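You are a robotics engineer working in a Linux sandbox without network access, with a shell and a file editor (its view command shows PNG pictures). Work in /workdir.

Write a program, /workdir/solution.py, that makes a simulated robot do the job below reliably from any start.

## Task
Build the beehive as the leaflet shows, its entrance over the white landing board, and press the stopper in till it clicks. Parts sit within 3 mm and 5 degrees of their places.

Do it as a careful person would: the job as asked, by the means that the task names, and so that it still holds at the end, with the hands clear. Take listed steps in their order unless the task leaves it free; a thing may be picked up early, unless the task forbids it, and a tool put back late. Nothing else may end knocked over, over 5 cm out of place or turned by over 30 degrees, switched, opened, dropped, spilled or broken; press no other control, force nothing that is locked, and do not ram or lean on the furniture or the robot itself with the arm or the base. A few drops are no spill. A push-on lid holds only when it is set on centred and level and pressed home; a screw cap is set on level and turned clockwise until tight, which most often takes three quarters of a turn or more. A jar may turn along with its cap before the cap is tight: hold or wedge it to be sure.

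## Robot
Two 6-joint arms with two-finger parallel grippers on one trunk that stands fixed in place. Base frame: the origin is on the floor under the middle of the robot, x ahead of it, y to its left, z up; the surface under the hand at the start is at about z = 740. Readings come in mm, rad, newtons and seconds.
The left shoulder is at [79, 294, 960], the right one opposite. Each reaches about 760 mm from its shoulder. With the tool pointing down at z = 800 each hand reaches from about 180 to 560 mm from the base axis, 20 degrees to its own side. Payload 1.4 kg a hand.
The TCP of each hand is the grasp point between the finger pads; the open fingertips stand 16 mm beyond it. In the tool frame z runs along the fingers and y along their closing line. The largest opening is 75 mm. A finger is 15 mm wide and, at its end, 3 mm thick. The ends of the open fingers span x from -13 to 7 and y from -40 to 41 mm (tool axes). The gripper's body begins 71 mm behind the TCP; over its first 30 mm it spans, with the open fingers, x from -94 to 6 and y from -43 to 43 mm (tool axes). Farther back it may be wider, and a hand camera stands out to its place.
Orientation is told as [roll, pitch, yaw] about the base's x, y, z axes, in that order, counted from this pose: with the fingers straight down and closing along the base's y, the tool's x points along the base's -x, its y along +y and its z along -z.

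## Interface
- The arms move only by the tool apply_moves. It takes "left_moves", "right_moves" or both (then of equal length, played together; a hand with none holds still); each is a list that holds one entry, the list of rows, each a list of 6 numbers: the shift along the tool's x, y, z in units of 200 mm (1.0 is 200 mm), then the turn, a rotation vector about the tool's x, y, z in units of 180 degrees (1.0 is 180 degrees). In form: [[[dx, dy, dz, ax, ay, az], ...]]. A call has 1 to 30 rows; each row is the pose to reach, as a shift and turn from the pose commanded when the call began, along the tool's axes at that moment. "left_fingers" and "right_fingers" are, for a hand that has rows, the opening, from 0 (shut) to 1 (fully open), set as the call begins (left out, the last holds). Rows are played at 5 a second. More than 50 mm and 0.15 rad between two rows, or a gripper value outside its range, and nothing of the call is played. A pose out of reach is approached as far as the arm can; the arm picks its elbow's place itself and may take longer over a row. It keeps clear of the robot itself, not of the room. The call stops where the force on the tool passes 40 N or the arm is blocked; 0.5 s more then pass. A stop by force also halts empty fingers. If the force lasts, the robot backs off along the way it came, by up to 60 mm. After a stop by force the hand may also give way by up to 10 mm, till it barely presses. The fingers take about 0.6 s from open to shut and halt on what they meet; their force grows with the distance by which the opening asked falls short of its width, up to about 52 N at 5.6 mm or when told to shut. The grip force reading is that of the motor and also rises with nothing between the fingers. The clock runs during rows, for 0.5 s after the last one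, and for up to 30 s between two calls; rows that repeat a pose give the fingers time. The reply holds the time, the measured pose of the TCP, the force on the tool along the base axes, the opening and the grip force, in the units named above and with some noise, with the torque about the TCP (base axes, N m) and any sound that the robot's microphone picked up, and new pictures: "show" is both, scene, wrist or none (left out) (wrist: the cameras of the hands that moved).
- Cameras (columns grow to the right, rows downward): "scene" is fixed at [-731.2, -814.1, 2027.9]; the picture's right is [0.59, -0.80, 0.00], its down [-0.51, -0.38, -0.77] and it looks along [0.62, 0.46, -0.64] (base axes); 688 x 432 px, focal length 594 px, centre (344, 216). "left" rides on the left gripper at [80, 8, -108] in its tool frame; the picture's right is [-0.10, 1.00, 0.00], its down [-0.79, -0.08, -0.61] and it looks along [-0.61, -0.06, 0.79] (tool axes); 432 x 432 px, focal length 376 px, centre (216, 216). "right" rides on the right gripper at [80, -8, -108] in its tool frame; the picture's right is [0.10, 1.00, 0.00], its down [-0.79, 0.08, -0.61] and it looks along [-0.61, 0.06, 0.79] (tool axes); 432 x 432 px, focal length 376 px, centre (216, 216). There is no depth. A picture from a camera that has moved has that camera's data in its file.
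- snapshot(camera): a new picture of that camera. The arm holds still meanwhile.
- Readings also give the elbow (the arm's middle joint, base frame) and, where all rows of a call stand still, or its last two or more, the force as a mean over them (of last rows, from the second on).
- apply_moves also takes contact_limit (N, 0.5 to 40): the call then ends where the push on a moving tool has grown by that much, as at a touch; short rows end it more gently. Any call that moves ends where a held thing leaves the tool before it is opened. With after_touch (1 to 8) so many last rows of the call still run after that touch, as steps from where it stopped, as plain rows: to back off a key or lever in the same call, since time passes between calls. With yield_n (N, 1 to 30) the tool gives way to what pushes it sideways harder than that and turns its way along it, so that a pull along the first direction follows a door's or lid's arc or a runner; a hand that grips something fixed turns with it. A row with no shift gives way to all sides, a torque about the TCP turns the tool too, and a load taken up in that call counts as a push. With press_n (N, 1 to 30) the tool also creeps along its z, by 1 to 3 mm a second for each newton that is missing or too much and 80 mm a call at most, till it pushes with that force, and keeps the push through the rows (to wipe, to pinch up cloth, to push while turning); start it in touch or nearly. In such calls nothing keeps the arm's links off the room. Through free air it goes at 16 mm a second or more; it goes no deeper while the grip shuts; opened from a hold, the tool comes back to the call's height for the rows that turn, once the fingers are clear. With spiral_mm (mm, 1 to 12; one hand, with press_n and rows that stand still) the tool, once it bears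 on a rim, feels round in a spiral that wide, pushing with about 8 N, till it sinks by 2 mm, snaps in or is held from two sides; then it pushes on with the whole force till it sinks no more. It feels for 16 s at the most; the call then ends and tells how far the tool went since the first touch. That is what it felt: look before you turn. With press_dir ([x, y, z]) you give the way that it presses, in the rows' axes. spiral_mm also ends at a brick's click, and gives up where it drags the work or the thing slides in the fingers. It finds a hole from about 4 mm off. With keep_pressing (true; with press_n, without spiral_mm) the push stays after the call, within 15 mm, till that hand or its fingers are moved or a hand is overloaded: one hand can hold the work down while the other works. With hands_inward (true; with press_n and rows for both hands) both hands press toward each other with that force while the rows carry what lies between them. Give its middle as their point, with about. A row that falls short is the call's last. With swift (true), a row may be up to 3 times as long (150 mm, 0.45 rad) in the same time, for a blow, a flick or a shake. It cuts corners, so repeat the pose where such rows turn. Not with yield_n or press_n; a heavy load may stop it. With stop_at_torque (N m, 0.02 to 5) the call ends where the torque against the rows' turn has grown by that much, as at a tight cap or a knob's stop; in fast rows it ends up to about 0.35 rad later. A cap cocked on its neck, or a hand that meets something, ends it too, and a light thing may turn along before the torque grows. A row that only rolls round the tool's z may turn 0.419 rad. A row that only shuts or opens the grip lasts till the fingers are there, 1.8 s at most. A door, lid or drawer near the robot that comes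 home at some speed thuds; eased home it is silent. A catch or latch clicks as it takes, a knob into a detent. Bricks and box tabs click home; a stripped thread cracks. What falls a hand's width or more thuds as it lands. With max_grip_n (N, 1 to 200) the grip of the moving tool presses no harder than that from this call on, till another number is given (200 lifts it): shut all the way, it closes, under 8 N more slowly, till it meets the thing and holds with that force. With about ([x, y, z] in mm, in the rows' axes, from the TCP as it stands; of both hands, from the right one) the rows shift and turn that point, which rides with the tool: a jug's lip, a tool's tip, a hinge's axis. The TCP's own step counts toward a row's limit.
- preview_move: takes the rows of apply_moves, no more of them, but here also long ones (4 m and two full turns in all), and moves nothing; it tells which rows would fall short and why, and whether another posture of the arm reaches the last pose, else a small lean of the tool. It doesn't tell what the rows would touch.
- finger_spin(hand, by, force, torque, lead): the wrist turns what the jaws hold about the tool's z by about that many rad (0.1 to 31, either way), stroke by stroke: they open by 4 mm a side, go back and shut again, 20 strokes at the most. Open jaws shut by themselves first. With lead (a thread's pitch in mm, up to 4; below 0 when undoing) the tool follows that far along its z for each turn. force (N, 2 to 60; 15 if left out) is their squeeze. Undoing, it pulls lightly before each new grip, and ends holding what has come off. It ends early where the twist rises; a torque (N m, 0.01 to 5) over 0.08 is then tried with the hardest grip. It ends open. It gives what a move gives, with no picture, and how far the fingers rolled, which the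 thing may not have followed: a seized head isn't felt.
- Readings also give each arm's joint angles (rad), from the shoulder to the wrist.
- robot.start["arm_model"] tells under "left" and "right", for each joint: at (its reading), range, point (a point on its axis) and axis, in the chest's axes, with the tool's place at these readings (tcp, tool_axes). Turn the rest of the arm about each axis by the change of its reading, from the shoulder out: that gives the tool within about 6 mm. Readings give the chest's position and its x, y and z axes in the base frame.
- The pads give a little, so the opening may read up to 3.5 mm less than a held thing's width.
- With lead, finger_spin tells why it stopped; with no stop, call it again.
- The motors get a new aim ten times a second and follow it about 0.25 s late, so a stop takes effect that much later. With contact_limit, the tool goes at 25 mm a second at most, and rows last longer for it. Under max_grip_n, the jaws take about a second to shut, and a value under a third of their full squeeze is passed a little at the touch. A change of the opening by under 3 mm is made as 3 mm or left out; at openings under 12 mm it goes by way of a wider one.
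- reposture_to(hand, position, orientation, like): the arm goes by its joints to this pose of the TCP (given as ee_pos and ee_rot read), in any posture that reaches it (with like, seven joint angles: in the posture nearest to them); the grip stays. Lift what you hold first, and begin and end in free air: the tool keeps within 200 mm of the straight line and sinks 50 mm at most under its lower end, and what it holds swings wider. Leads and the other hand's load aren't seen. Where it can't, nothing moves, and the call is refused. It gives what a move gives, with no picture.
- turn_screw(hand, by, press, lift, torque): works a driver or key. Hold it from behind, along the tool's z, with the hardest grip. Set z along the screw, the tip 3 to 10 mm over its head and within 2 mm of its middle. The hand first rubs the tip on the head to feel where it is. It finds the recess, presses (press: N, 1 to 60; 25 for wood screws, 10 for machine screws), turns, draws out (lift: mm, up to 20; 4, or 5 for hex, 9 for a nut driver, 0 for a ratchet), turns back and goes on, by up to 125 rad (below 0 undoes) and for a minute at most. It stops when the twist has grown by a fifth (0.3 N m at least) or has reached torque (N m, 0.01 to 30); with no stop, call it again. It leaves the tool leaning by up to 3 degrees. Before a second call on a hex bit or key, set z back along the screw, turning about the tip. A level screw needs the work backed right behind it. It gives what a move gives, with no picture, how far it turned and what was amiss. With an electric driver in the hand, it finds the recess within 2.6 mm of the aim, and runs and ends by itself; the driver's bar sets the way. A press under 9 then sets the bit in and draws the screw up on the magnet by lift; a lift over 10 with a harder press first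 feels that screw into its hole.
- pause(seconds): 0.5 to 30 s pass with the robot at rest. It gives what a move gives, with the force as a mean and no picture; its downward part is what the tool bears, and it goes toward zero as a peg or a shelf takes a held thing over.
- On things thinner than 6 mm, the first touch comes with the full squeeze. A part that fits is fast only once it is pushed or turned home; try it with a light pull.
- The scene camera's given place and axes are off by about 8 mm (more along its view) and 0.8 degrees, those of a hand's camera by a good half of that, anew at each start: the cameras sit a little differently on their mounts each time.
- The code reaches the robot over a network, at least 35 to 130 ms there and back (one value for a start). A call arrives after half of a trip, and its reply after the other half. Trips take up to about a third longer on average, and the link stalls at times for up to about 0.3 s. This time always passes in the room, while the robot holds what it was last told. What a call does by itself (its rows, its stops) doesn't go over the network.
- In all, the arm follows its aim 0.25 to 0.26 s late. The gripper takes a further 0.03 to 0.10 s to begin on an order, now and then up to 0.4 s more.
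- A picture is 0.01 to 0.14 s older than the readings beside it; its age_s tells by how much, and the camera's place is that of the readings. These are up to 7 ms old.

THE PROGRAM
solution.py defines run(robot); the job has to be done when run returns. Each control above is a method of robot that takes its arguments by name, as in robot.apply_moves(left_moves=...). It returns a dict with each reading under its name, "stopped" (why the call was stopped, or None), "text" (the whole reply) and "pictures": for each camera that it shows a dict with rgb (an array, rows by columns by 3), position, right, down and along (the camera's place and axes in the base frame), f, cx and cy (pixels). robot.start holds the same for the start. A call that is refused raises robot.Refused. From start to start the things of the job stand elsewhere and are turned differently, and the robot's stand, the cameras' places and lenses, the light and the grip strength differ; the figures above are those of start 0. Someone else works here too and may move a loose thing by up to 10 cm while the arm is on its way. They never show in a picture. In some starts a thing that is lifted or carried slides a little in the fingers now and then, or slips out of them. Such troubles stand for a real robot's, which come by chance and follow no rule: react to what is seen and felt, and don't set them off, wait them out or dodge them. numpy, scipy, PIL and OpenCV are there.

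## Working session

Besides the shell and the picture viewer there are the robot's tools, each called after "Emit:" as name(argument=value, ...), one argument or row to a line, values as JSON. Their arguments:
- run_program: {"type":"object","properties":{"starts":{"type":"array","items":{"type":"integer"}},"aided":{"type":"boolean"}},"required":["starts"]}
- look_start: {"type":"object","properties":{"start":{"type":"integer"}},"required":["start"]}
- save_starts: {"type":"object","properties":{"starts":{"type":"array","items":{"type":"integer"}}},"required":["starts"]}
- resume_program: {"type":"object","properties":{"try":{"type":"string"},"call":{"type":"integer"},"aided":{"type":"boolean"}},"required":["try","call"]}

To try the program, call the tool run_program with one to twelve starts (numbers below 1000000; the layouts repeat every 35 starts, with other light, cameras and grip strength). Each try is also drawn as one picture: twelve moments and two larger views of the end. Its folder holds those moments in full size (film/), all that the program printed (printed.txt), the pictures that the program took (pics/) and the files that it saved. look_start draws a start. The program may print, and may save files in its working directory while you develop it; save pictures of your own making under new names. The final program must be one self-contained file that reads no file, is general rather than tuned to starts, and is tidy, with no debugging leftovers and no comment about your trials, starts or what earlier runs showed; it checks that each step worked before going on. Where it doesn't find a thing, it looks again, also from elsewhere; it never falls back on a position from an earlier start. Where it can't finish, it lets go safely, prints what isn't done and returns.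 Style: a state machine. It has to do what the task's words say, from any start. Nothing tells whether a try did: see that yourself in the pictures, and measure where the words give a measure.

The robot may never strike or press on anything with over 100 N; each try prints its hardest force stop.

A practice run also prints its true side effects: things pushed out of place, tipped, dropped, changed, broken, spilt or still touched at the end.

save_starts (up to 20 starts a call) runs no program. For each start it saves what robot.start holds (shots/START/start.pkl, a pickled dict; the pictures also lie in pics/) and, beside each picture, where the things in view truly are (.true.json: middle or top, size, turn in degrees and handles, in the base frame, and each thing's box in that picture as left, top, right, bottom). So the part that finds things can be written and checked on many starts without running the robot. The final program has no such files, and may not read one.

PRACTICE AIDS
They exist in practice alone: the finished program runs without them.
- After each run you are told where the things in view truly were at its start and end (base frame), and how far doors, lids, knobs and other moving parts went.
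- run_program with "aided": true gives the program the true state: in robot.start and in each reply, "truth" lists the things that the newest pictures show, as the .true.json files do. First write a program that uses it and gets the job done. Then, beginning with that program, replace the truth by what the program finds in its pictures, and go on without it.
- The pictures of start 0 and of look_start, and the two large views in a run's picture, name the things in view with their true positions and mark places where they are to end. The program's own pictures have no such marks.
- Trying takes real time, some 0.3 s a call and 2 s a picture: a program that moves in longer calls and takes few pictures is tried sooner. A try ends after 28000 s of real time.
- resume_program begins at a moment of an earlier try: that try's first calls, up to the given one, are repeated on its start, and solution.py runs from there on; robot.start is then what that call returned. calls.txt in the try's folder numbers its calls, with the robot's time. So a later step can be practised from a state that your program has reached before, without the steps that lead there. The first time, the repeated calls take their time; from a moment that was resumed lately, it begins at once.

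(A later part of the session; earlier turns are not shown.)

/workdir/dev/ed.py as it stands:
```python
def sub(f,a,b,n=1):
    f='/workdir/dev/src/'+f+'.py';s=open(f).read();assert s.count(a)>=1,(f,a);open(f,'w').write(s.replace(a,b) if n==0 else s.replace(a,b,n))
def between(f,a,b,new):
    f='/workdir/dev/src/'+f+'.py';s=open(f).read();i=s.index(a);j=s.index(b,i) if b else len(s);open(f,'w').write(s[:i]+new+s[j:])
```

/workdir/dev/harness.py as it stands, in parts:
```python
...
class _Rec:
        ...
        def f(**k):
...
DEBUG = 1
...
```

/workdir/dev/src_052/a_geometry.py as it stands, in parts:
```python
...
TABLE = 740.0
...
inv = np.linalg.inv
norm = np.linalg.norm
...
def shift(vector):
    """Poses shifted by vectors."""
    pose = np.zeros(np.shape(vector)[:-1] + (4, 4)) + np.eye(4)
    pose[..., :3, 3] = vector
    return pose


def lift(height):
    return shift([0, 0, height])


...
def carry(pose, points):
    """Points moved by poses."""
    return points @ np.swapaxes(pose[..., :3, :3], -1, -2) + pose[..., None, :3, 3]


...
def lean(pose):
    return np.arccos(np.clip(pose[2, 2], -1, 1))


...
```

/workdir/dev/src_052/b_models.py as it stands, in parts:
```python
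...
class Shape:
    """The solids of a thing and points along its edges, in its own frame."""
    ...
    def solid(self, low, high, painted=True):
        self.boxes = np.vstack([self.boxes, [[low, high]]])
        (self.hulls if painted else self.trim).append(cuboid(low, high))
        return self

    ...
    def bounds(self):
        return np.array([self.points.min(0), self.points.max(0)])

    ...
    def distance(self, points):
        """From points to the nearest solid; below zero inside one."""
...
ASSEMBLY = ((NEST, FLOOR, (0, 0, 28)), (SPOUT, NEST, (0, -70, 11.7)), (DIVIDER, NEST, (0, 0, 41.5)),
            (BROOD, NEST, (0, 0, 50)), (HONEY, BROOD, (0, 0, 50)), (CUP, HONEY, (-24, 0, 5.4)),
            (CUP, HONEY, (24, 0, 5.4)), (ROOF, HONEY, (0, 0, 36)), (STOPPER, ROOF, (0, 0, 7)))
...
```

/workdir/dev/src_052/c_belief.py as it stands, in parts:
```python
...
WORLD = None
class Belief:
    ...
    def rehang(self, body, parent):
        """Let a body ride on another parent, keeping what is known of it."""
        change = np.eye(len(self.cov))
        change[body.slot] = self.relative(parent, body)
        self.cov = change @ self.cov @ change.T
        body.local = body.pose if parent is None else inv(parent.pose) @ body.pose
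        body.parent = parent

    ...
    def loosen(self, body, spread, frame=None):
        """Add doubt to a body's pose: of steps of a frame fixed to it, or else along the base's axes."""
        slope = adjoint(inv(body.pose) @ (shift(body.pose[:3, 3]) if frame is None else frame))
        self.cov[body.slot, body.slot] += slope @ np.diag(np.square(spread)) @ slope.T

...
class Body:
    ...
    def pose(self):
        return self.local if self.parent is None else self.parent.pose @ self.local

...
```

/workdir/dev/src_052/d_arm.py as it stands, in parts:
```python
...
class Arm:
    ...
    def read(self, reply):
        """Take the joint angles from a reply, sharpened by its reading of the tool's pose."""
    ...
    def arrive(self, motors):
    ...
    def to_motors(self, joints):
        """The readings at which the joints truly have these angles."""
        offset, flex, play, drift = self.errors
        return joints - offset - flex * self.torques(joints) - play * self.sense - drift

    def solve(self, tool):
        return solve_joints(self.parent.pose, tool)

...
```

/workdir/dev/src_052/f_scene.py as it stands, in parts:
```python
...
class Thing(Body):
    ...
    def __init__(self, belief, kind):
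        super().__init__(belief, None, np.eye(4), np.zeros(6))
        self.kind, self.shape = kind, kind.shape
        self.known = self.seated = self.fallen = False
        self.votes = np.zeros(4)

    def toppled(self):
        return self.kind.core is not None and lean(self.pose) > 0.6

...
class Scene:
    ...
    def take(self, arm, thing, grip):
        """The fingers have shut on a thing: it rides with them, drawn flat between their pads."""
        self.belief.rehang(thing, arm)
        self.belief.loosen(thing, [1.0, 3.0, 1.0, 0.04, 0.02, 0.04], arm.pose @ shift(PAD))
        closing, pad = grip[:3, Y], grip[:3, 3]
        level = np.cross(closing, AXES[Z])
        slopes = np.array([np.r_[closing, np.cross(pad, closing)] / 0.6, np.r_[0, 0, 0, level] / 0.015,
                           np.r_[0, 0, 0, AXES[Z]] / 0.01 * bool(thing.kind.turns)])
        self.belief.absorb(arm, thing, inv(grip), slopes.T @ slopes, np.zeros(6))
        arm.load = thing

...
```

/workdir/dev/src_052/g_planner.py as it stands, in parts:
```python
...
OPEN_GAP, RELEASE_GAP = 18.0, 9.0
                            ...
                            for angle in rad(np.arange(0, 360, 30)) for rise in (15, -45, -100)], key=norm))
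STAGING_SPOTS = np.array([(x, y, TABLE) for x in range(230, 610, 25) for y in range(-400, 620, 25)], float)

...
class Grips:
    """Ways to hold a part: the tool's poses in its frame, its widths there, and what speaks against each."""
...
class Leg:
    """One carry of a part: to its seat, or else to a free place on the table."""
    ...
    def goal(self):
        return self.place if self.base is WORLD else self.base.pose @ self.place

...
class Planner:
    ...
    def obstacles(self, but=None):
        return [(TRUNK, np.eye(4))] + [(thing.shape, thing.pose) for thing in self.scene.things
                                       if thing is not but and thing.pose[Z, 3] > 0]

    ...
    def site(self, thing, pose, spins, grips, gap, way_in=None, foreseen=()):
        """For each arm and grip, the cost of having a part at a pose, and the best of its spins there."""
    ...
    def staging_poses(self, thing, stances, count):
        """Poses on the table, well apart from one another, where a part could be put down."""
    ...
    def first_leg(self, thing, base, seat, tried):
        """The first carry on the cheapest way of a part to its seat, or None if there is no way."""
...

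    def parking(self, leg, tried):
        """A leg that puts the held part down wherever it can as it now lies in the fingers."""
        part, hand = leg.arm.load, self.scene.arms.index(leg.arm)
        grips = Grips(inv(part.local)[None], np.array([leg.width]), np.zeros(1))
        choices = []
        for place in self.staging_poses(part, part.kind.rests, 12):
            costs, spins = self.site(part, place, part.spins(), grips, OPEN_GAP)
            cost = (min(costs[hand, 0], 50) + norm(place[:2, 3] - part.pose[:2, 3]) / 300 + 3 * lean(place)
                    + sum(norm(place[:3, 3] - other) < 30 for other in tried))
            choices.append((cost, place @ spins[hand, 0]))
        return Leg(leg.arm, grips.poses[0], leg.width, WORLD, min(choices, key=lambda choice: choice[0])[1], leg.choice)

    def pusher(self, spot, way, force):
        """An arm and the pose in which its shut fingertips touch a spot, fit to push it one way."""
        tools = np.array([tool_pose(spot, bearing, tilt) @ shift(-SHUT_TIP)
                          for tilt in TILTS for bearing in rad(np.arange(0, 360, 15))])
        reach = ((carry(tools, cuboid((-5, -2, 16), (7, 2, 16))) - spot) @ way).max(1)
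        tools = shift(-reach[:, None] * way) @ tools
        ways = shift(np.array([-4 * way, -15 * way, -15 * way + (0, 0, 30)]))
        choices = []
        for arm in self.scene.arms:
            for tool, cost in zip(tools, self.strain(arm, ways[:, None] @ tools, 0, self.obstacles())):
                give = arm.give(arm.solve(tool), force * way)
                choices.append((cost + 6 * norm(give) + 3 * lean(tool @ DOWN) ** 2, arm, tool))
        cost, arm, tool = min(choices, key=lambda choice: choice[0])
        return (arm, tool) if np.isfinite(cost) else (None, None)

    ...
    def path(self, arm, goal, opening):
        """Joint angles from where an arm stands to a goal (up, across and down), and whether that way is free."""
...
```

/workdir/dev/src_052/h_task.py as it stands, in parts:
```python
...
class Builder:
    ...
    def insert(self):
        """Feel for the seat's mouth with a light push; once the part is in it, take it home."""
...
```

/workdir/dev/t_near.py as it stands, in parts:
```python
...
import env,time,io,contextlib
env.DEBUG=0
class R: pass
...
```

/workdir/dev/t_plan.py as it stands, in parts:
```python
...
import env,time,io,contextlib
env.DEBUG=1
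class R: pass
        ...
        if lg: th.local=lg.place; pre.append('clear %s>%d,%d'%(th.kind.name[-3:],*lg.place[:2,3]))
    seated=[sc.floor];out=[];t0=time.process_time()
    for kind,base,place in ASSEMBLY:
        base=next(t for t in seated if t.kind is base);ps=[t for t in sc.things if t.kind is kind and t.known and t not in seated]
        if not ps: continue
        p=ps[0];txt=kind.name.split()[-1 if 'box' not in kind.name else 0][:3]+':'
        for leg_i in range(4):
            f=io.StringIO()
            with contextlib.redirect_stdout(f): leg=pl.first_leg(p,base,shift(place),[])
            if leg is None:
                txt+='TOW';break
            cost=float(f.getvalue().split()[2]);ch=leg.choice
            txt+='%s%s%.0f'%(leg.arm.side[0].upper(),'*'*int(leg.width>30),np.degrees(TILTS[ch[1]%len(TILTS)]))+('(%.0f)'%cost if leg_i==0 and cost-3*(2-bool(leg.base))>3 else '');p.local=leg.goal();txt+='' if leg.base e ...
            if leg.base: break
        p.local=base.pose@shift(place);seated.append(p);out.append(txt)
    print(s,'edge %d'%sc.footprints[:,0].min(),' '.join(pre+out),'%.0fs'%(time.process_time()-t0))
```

```bash
cd /workdir/dev; cat > /tmp/e2.py <<'E'
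import sys; sys.path.insert(0,'/workdir/dev')
from ed import *
between('g_planner','    def parking(self, leg, tried):','    def pusher(self, spot, way, force):','''    def room_at(self, thing, pose):
        """The free room round a part at a pose."""
        block = Shape().solid(*thing.shape.bounds())
        return min(min(shape.distance(carry(inv(place) @ pose, thing.shape.points)).min(),
                       block.distance(carry(inv(pose) @ place, shape.points)).min())
                   for shape, place in self.obstacles(thing))

    def parking(self, leg, tried):
        """A leg that puts the held part down as it now lies in the fingers; at worst, back where it was taken."""
        part, hand = leg.arm.load, self.scene.arms.index(leg.arm)
        grips = Grips(inv(part.local)[None], np.array([leg.width]), np.zeros(1))
        places = [shift(nudge) @ origin for origin in part.origins[::-1] for nudge in NUDGES]
        choices = []
        for place in places + self.staging_poses(part, part.kind.rests, 12):
            costs, spins = self.site(part, place, part.spins(), grips, OPEN_GAP)
            raised = carry(place, part.shape.points)[:, Z].min() - TABLE
            cost = (costs[hand, 0] + max(18 - self.room_at(part, place), 0) / 3 + raised / 2 + 3 * lean(place)
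                    + norm(place[:2, 3] - part.pose[:2, 3]) / 300
                    + sum(norm(place[:3, 3] - other) < 30 for other in tried))
            choices.append((cost, place @ spins[hand, 0]))
        DEBUG and print('  parking cost %.1f' % min(c for c, _ in choices), 'number', np.argmin([c for c, _ in choices]), 'of', len(places), min(choices, key=lambda choice: choice[0])[1][:2, 3])
        return Leg(leg.arm, grips.poses[0], leg.width, WORLD, min(choices, key=lambda choice: choice[0])[1], leg.choice)

''')
sub('g_planner','STAGING_SPOTS =','NUDGES = sorted(itertools.product(range(-24, 25, 12), range(-24, 25, 12), [0]), key=norm)\nSTAGING_SPOTS =')
sub('f_scene','''        self.votes = np.zeros(4)

    def toppled''','''        self.votes = np.zeros(4)
        self.origins = []       # the poses from which it has been picked up

    def toppled''')
sub('f_scene','''        self.belief.rehang(thing, arm)
        self.belief.loosen(thing, [1.0, 3.0''','''        thing.origins.append(thing.pose)
        self.belief.rehang(thing, arm)
        self.belief.loosen(thing, [1.0, 3.0''')
E
python3 /tmp/e2.py; grep -n "def pose" -B3 -A8 src/c_belief.py; cat > t_park2.py <<'E'
exec(open('t_plan.py').read().split("    seated=[sc.floor]")[0].replace("env.DEBUG=1","env.DEBUG=0")+'''
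    seated=[sc.floor];out=[];t0=time.process_time()
    for kind,base,place in ASSEMBLY:
        base=next(t for t in seated if t.kind is base);ps=[t for t in sc.things if t.kind is kind and t.known and t not in seated]
        if not ps: continue
        p=ps[0];txt=kind.name.split()[-1 if 'box' not in kind.name else 0][:3]+':'
        for leg_i in range(4):
            leg=pl.first_leg(p,base,shift(place),[])
            if leg is None: break
            p.origins.append(p.pose)
            if leg.base:
                arm=leg.arm; tool=lift(50)@leg.goal()@leg.grip
                arm.arrive(arm.to_motors(arm.solve(tool))); arm.load=p; p.parent=arm; p.local=inv(leg.grip)
                res=[]
                for origins in ([],p.origins):
                    p.origins=origins; env.DEBUG=1; f=io.StringIO()
                    with contextlib.redirect_stdout(f): pk=pl.parking(leg,[])
                    env.DEBUG=0; w=f.getvalue().split(); res.append(w[2])
                txt+='%s/%s%s r%.0f'%(res[0],res[1],'H' if int(w[4])<int(w[6]) else '',pl.room_at(p,pk.place))
                arm.load=None; p.parent=WORLD
            p.local=leg.goal()
            if leg.base: break
        p.local=base.pose@shift(place);seated.append(p);out.append(txt)
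    print(s,' '.join(out),'%.0fs'%(time.process_time()-t0),flush=True)
''')
E
(timeout 560 python3 t_park2.py $(seq 0 17) > /tmp/p1.txt 2>&1 &  timeout 560 python3 t_park2.py $(seq 18 34) > /tmp/p2.txt 2>&1; wait); cat /tmp/p1.txt /tmp/p2.txt
```

```text
84-        self.slot = belief.enrol(self, spread)
85-
86-    @property
87:    def pose(self):
88-        return self.local if self.parent is None else self.parent.pose @ self.local
89-
90-    def twists(self):
91-        return adjoint(self.pose)
92-
93-    def nudge(self, step):
94-        self.local = self.local @ as_pose(step)
95-
0 yel:1.4/1.0H r28 spo:1.0/0.9H r27 div:1.4/1.4 r44 gre:1.0/0.8H r25 blu:1.0/1.0 r85 cup:0.7/0.7 r40 cup:0.9/0.9 r38 roo:1.6/1.6 r65 sto:0.6/0.6 r75 19s
1 yel:1.2/1.0H r23 spo:0.7/0.7 r52 div:1.4/1.4 r51 gre:1.1/0.8H r19 blu:1.0/1.0 r90 cup:0.8/0.8 r62 cup:0.7/0.7 r42 roo:1.6/1.6H r42 sto:0.6/0.6 r71 19s
2 yel:1.1/0.9H r23 spo:0.6/0.6 r41 div:1.8/1.8 r34 gre:1.0/1.0 r70 blu:1.0/1.0 r59 cup:0.8/0.8 r61 cup:0.7/0.7 r48 roo:1.7/1.5H r28 sto:0.6/0.6 r63 15s
3 yel:1.0/0.9H r23 spo:0.6/0.6 r54 div:1.4/1.3H r21 gre:1.0/0.8H r27 blu:1.0/1.0 r76 cup:0.8/0.8 r52 cup:0.7/0.7 r60 roo:1.7/1.5H r27 sto:0.6/0.6 r68 17s
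4 yel:1.0/0.8H r20 spo:1.3/1.3 r34 div:1.4/1.4 r27 gre:1.0/0.8H r21 blu:1.0/1.0 r89 cup:0.9/0.9 r75 cup:0.7/0.7 r54 roo:1.6/1.5H r21 sto:0.7/0.7 r84 17s
5 yel:1.0/0.9H r19 spo:0.6/0.6 r50 div:1.4/1.4 r47 gre:inf/1.0H r34 blu:1.0/1.0 r101 cup:0.7/0.7 r76 cup:0.7/0.6H r38 roo:1.7/1.5H r19 sto:0.6/0.6 r73 15s
6 yel:1.0/0.9H r29 spo:0.7/0.6H r39 div:1.4/1.3H r23 gre:1.0/0.9H r58 blu:1.0/1.0 r100 cup:0.8/0.8 r49 cup:0.7/0.7 r67 roo:1.7/1.5H r22 sto:0.6/0.6 r71 21s
7 yel:1.7/1.1H r17 spo:0.7/0.7 r54 div:1.7/1.7 r49 gre:1.1/0.8H r26 blu:0.9/0.9 r72 cup:0.8/0.8 r50 cup:0.7/0.5H r33 roo:1.7/1.5H r22 sto:0.6/0.6 r48 16s
8 yel:1.1/0.9H r19 spo:0.7/0.7 r67 div:1.4/1.4 r55 gre:1.0/1.0 r65 blu:1.0/1.0 r65 cup:0.8/0.8 r29 cup:0.8/0.8 r84 roo:1.6/1.6 r86 sto:0.6/0.6 r70 18s
9 yel:1.1/0.9H r38 spo:0.8/0.8 r77 div:1.4/1.3H r24 gre:1.1/1.0H r25 blu:1.0/1.0 r88 cup:0.8/0.8 r67 cup:0.7/0.7 r51 roo:1.6/1.6 r60 sto:0.6/0.6 r69 16s
10 yel:2.3/1.0H r20 spo:1.7/1.7 r43 div:inf/1.4H r25 gre:1.0/0.9H r50 blu:0.9/0.9 r79 cup:0.9/0.9 r82 cup:0.7/0.7 r57 roo:1.7/1.5H r46 sto:0.6/0.6 r66 11s
11 yel:2.0/1.0H r18 spo:0.9/0.9 r32 div:1.4/1.4 r50 gre:1.0/0.8H r38 blu:1.0/1.0 r88 cup:0.8/0.8 r48 cup:0.7/0.7 r40 roo:1.6/1.6H r53 sto:0.6/0.6 r44 21s
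12 yel:1.6/1.0H r25 spo:0.7/0.7 r36 div:1.3/1.3 r59 gre:1.0/0.9H r40 blu:1.0/1.0 r44 cup:0.8/0.8 r53 cup:0.7/0.6H r57 roo:1.7/1.7H r22 sto:0.6/0.6 r66 22s
13 yel:1.1/0.9H r21 spo:0.6/0.6 r44 div:inf/1.9H r21 gre:1.0/0.8H r22 blu:1.0/1.0 r83 cup:0.8/0.8 r75 cup:0.7/0.7 r56 roo:1.7/1.7H r29 sto:0.7/0.7 r76 13s
14 yel:1.1/1.1 r36 spo:0.7/0.7 r42 div:1.4/1.4 r51 gre:1.0/0.8H r23 blu:1.0/1.0 r62 cup:0.6/0.6 r70 cup:0.9/0.9 r87 roo:1.6/1.6H r23 sto:0.6/0.6 r66 20s
15 yel:1.1/1.0H r20 spo:0.6/0.6 r54 div:1.4/1.3H r39 gre:1.1/0.8H r26 blu:1.0/1.0 r93 cup:0.8/0.8 r76 cup:0.7/0.7 r34 roo:1.6/1.6H r52 sto:0.7/0.7 r40 16s
16 yel:1.0/1.0 r22 spo:0.7/0.7H r40 div:1.5/1.5 r51 gre:1.0/0.9H r32 blu:1.0/1.0 r101 cup:0.9/0.9 r35 cup:0.7/0.7 r66 roo:1.7/1.6H r28 sto:0.6/0.6 r69 21s
17 yel:1.7/1.4H r20 spo:0.7/0.6H r25 div:1.4/1.4 r27 gre:1.0/0.8H r27 blu:1.0/1.0 r91 cup:0.8/0.8 r48 cup:0.7/0.7 r59 roo:1.7/1.5H r27 sto:0.6/0.6 r67 20s
18 yel:1.7/1.1H r19 spo:0.7/0.7 r54 div:1.4/1.4 r51 gre:1.1/0.8H r18 blu:0.9/0.9 r82 cup:0.6/0.6 r59 cup:0.6/0.6 r66 roo:1.7/1.7H r55 sto:0.6/0.6 r61 20s
19 yel:1.7/1.0H r23 spo:0.7/0.7 r36 div:1.8/1.7H r27 gre:1.0/0.8H r21 blu:1.0/1.0 r78 cup:0.7/0.7 r49 cup:0.7/0.7 r73 roo:1.7/1.5H r34 10s
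20 yel:1.1/0.9H r18 spo:0.6/0.6 r47 div:1.3/1.3 r54 gre:1.1/1.0H r20 blu:1.0/1.0 r69 cup:0.7/0.7 r32 cup:0.7/0.7 r69 roo:1.7/1.7 r37 sto:0.7/0.7 r78 16s
21 yel:1.0/0.9H r20 spo:0.6/0.6 r51 div:1.4/1.4 r33 gre:1.0/0.8H r26 blu:0.9/0.9 r83 cup: cup:0.7/0.7 r50 roo:1.7/1.6H r47 sto:0.7/0.7 r85 13s
22 yel:1.3/0.9H r22 spo:0.8/0.8 r53 div:1.4/1.4 r34 gre:1.0/0.8H r24 blu:0.9/0.9 r57 cup:0.9/0.9 r30 cup:0.6/0.6 r61 roo:1.7/1.6H r54 sto:0.6/0.6 r62 18s
23 yel:1.0/0.9H r24 spo:1.3/1.3 r30 div:2.0/1.3H r24 gre:1.0/0.9H r45 blu:0.9/0.9 r79 cup:0.6/0.6 r62 cup:0.6/0.6 r62 roo:1.6/1.6H r24 sto:0.6/0.6 r65 14s
24 yel:1.1/1.0H r19 spo:0.6/0.6 r47 div:1.4/1.4 r38 gre:1.1/1.1H r27 blu:1.0/1.0 r53 cup:0.7/0.7 r57 cup:0.6/0.6 r73 roo:1.7/1.5H r22 sto:0.6/0.6 r67 21s
25 yel:1.5/0.9H r23 spo:0.8/0.8H r58 div:1.4/1.4 r24 gre:1.0/1.0H r78 blu:0.9/0.9 r83 cup:0.8/0.8 r75 cup:0.7/0.6H r32 roo:1.7/1.6H r65 sto:0.6/0.6 r62 19s
26 yel:1.0/1.0H r27 spo:0.6/0.6 r41 div:1.4/1.4 r45 gre:1.1/1.1 r80 blu:1.4/1.4 r92 cup:0.8/0.8 r91 cup:0.8/0.8 r78 roo: sto:0.6/0.6 r66 17s
27 yel:1.7/0.8H r18 spo:0.7/0.7 r62 div:1.5/1.5 r59 gre:1.0/1.0 r70 blu:1.0/1.0 r70 cup:1.0/1.0 r84 cup:0.7/0.6H r37 roo:1.6/1.6H r18 sto:0.7/0.7 r83 21s
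28 yel:1.0/1.0 r18 spo:0.7/0.7 r73 div:1.3/1.2H r26 gre:1.0/1.0 r47 blu:1.0/1.0 r41 cup:0.8/0.8 r79 roo:1.7/1.7H r36 sto:0.7/0.6H r56 16s
29 yel:2.3/1.0H r18 spo:0.6/0.6 r54 div:1.4/1.3H r20 gre:1.0/0.9H r46 blu:1.0/1.0 r83 cup:0.8/0.8 r77 roo:1.6/1.6H r50 sto:0.7/0.7 r84 19s
30 yel:1.0/1.0 r47 spo:0.7/0.7 r49 div:1.4/1.4 r34 gre:1.0/0.8H r22 blu:1.0/1.0 r77 cup:0.6/0.6 r62 cup:0.7/0.7 r53 roo:1.6/1.5H r21 sto:0.6/0.6 r62 23s
31 yel:1.1/1.0H r35 spo:0.7/0.7 r63 div:1.4/1.4 r33 gre:1.1/1.0H r49 blu:0.9/0.9 r75 cup:0.7/0.7 r46 cup:0.7/0.7 r38 roo:1.7/1.5H r23 sto:0.6/0.6 r69 19s
32 yel:1.8/1.0H r22 spo:0.7/0.6H r70 div:1.9/1.9H r23 gre:1.0/1.0H r41 blu:1.0/1.0 r46 cup:1.0/1.0 r76 cup:1.0/1.0 r79 roo:1.8/1.6H r28 sto:0.7/0.5H r37 19s
33 yel:1.1/1.0H r20 spo:0.6/0.6 r54 div:1.4/1.3H r28 gre:1.1/0.8H r23 blu:1.0/1.0 r97 cup:0.7/0.7 r77 cup:0.7/0.7 r57 roo:1.7/1.5H r20 sto:0.6/0.6 r70 14s
34 yel:1.1/1.1 r26 spo:0.7/0.7 r53 div:1.4/1.4 r73 gre:1.0/1.0 r76 blu:1.0/1.0 r66 cup:0.7/0.7 r46 cup:0.6/0.6 r66 roo:1.6/1.6 r58 sto:0.7/0.7 r77 20s
```

```bash
cd /workdir; cat dev/stop.txt dev/inject.txt dev/first.txt; ls dev dev/src; wc -l dev/src/*; diff -r dev/src dev/src_052
```

```text
CHOOSE 85
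055_start208
dev:
__pycache__
base.py
clean.py
e1.py
ed.py
env.py
first.txt
g1.pkl
g1.py
g2.py
g3.py
g4.py
g5.py
g6.py
h1.py
h2.py
h3.py
harness.py
inject.txt
k0.py
kin.py
logs.py
mm.py
mont.py
resume.txt
show.sh
snap.py
sol_034.py
sol_045.py
sol_052.py
src
src_017
src_020
src_021
src_034
src_037
src_039
src_042
src_044
src_045
src_050
src_052
stop.txt
t_a.py
t_cal.py
t_calls.py
t_cam.py
t_cam2.py
t_cam3.py
t_cam4.py
t_cam5.py
t_col.py
t_col2.py
t_creep.py
t_dims.py
t_disc.py
t_drops.py
t_far.py
t_feel.py
t_gap.py
t_geo.py
t_hang.py
t_held.py
t_known.py
t_leaf.py
t_leaf2.py
t_leaf3.py
t_look.py
t_m.py
t_near.py
t_near2.py
t_off.py
t_paint.py
t_park.py
t_park2.py
t_pin.py
t_plan.py
t_probe.py
t_probe2.py
t_scene.py
t_seq.py
t_settle.py
t_shut.py
t_slack.py
t_slide.py
t_sp_plan.py
t_sph.py
t_spout.py
t_stance.py
t_tip.py
t_tip2.py
t_tmp.py
t_tmp2.py
t_y.py
vis0.py
x_fric.py
x_lag.py
x_survey.py

dev/src:
a_geometry.py
b_models.py
c_belief.py
d_arm.py
e_vision.py
f_scene.py
g_planner.py
h_task.py
   181 dev/src/a_geometry.py
   258 dev/src/b_models.py
    96 dev/src/c_belief.py
   186 dev/src/d_arm.py
   225 dev/src/e_vision.py
   459 dev/src/f_scene.py
   372 dev/src/g_planner.py
   576 dev/src/h_task.py
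  2353 total
diff -r dev/src/f_scene.py dev/src_052/f_scene.py
48d47
<         self.origins = []       # the poses from which it has been picked up
291d289
<         thing.origins.append(thing.pose)
diff -r dev/src/g_planner.py dev/src_052/g_planner.py
17d16
< NUDGES = sorted(itertools.product(range(-24, 25, 12), range(-24, 25, 12), [0]), key=norm)
217,223d215
<     def room_at(self, thing, pose):
<         """The free room round a part at a pose."""
<         block = Shape().solid(*thing.shape.bounds())
<         return min(min(shape.distance(carry(inv(place) @ pose, thing.shape.points)).min(),
<                        block.distance(carry(inv(pose) @ place, shape.points)).min())
<                    for shape, place in self.obstacles(thing))
< 
225c217
<         """A leg that puts the held part down as it now lies in the fingers; at worst, back where it was taken."""
---
>         """A leg that puts the held part down wherever it can as it now lies in the fingers."""
228d219
<         places = [shift(nudge) @ origin for origin in part.origins[::-1] for nudge in NUDGES]
230c221
<         for place in places + self.staging_poses(part, part.kind.rests, 12):
---
>         for place in self.staging_poses(part, part.kind.rests, 12):
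232,234c223
<             raised = carry(place, part.shape.points)[:, Z].min() - TABLE
<             cost = (costs[hand, 0] + max(18 - self.room_at(part, place), 0) / 3 + raised / 2 + 3 * lean(place)
<                     + norm(place[:2, 3] - part.pose[:2, 3]) / 300
---
>             cost = (min(costs[hand, 0], 50) + norm(place[:2, 3] - part.pose[:2, 3]) / 300 + 3 * lean(place)
237d225
<         DEBUG and print('  parking cost %.1f' % min(c for c, _ in choices), 'number', np.argmin([c for c, _ in choices]), 'of', len(places), min(choices, key=lambda choice: choice[0])[1][:2, 3])
```

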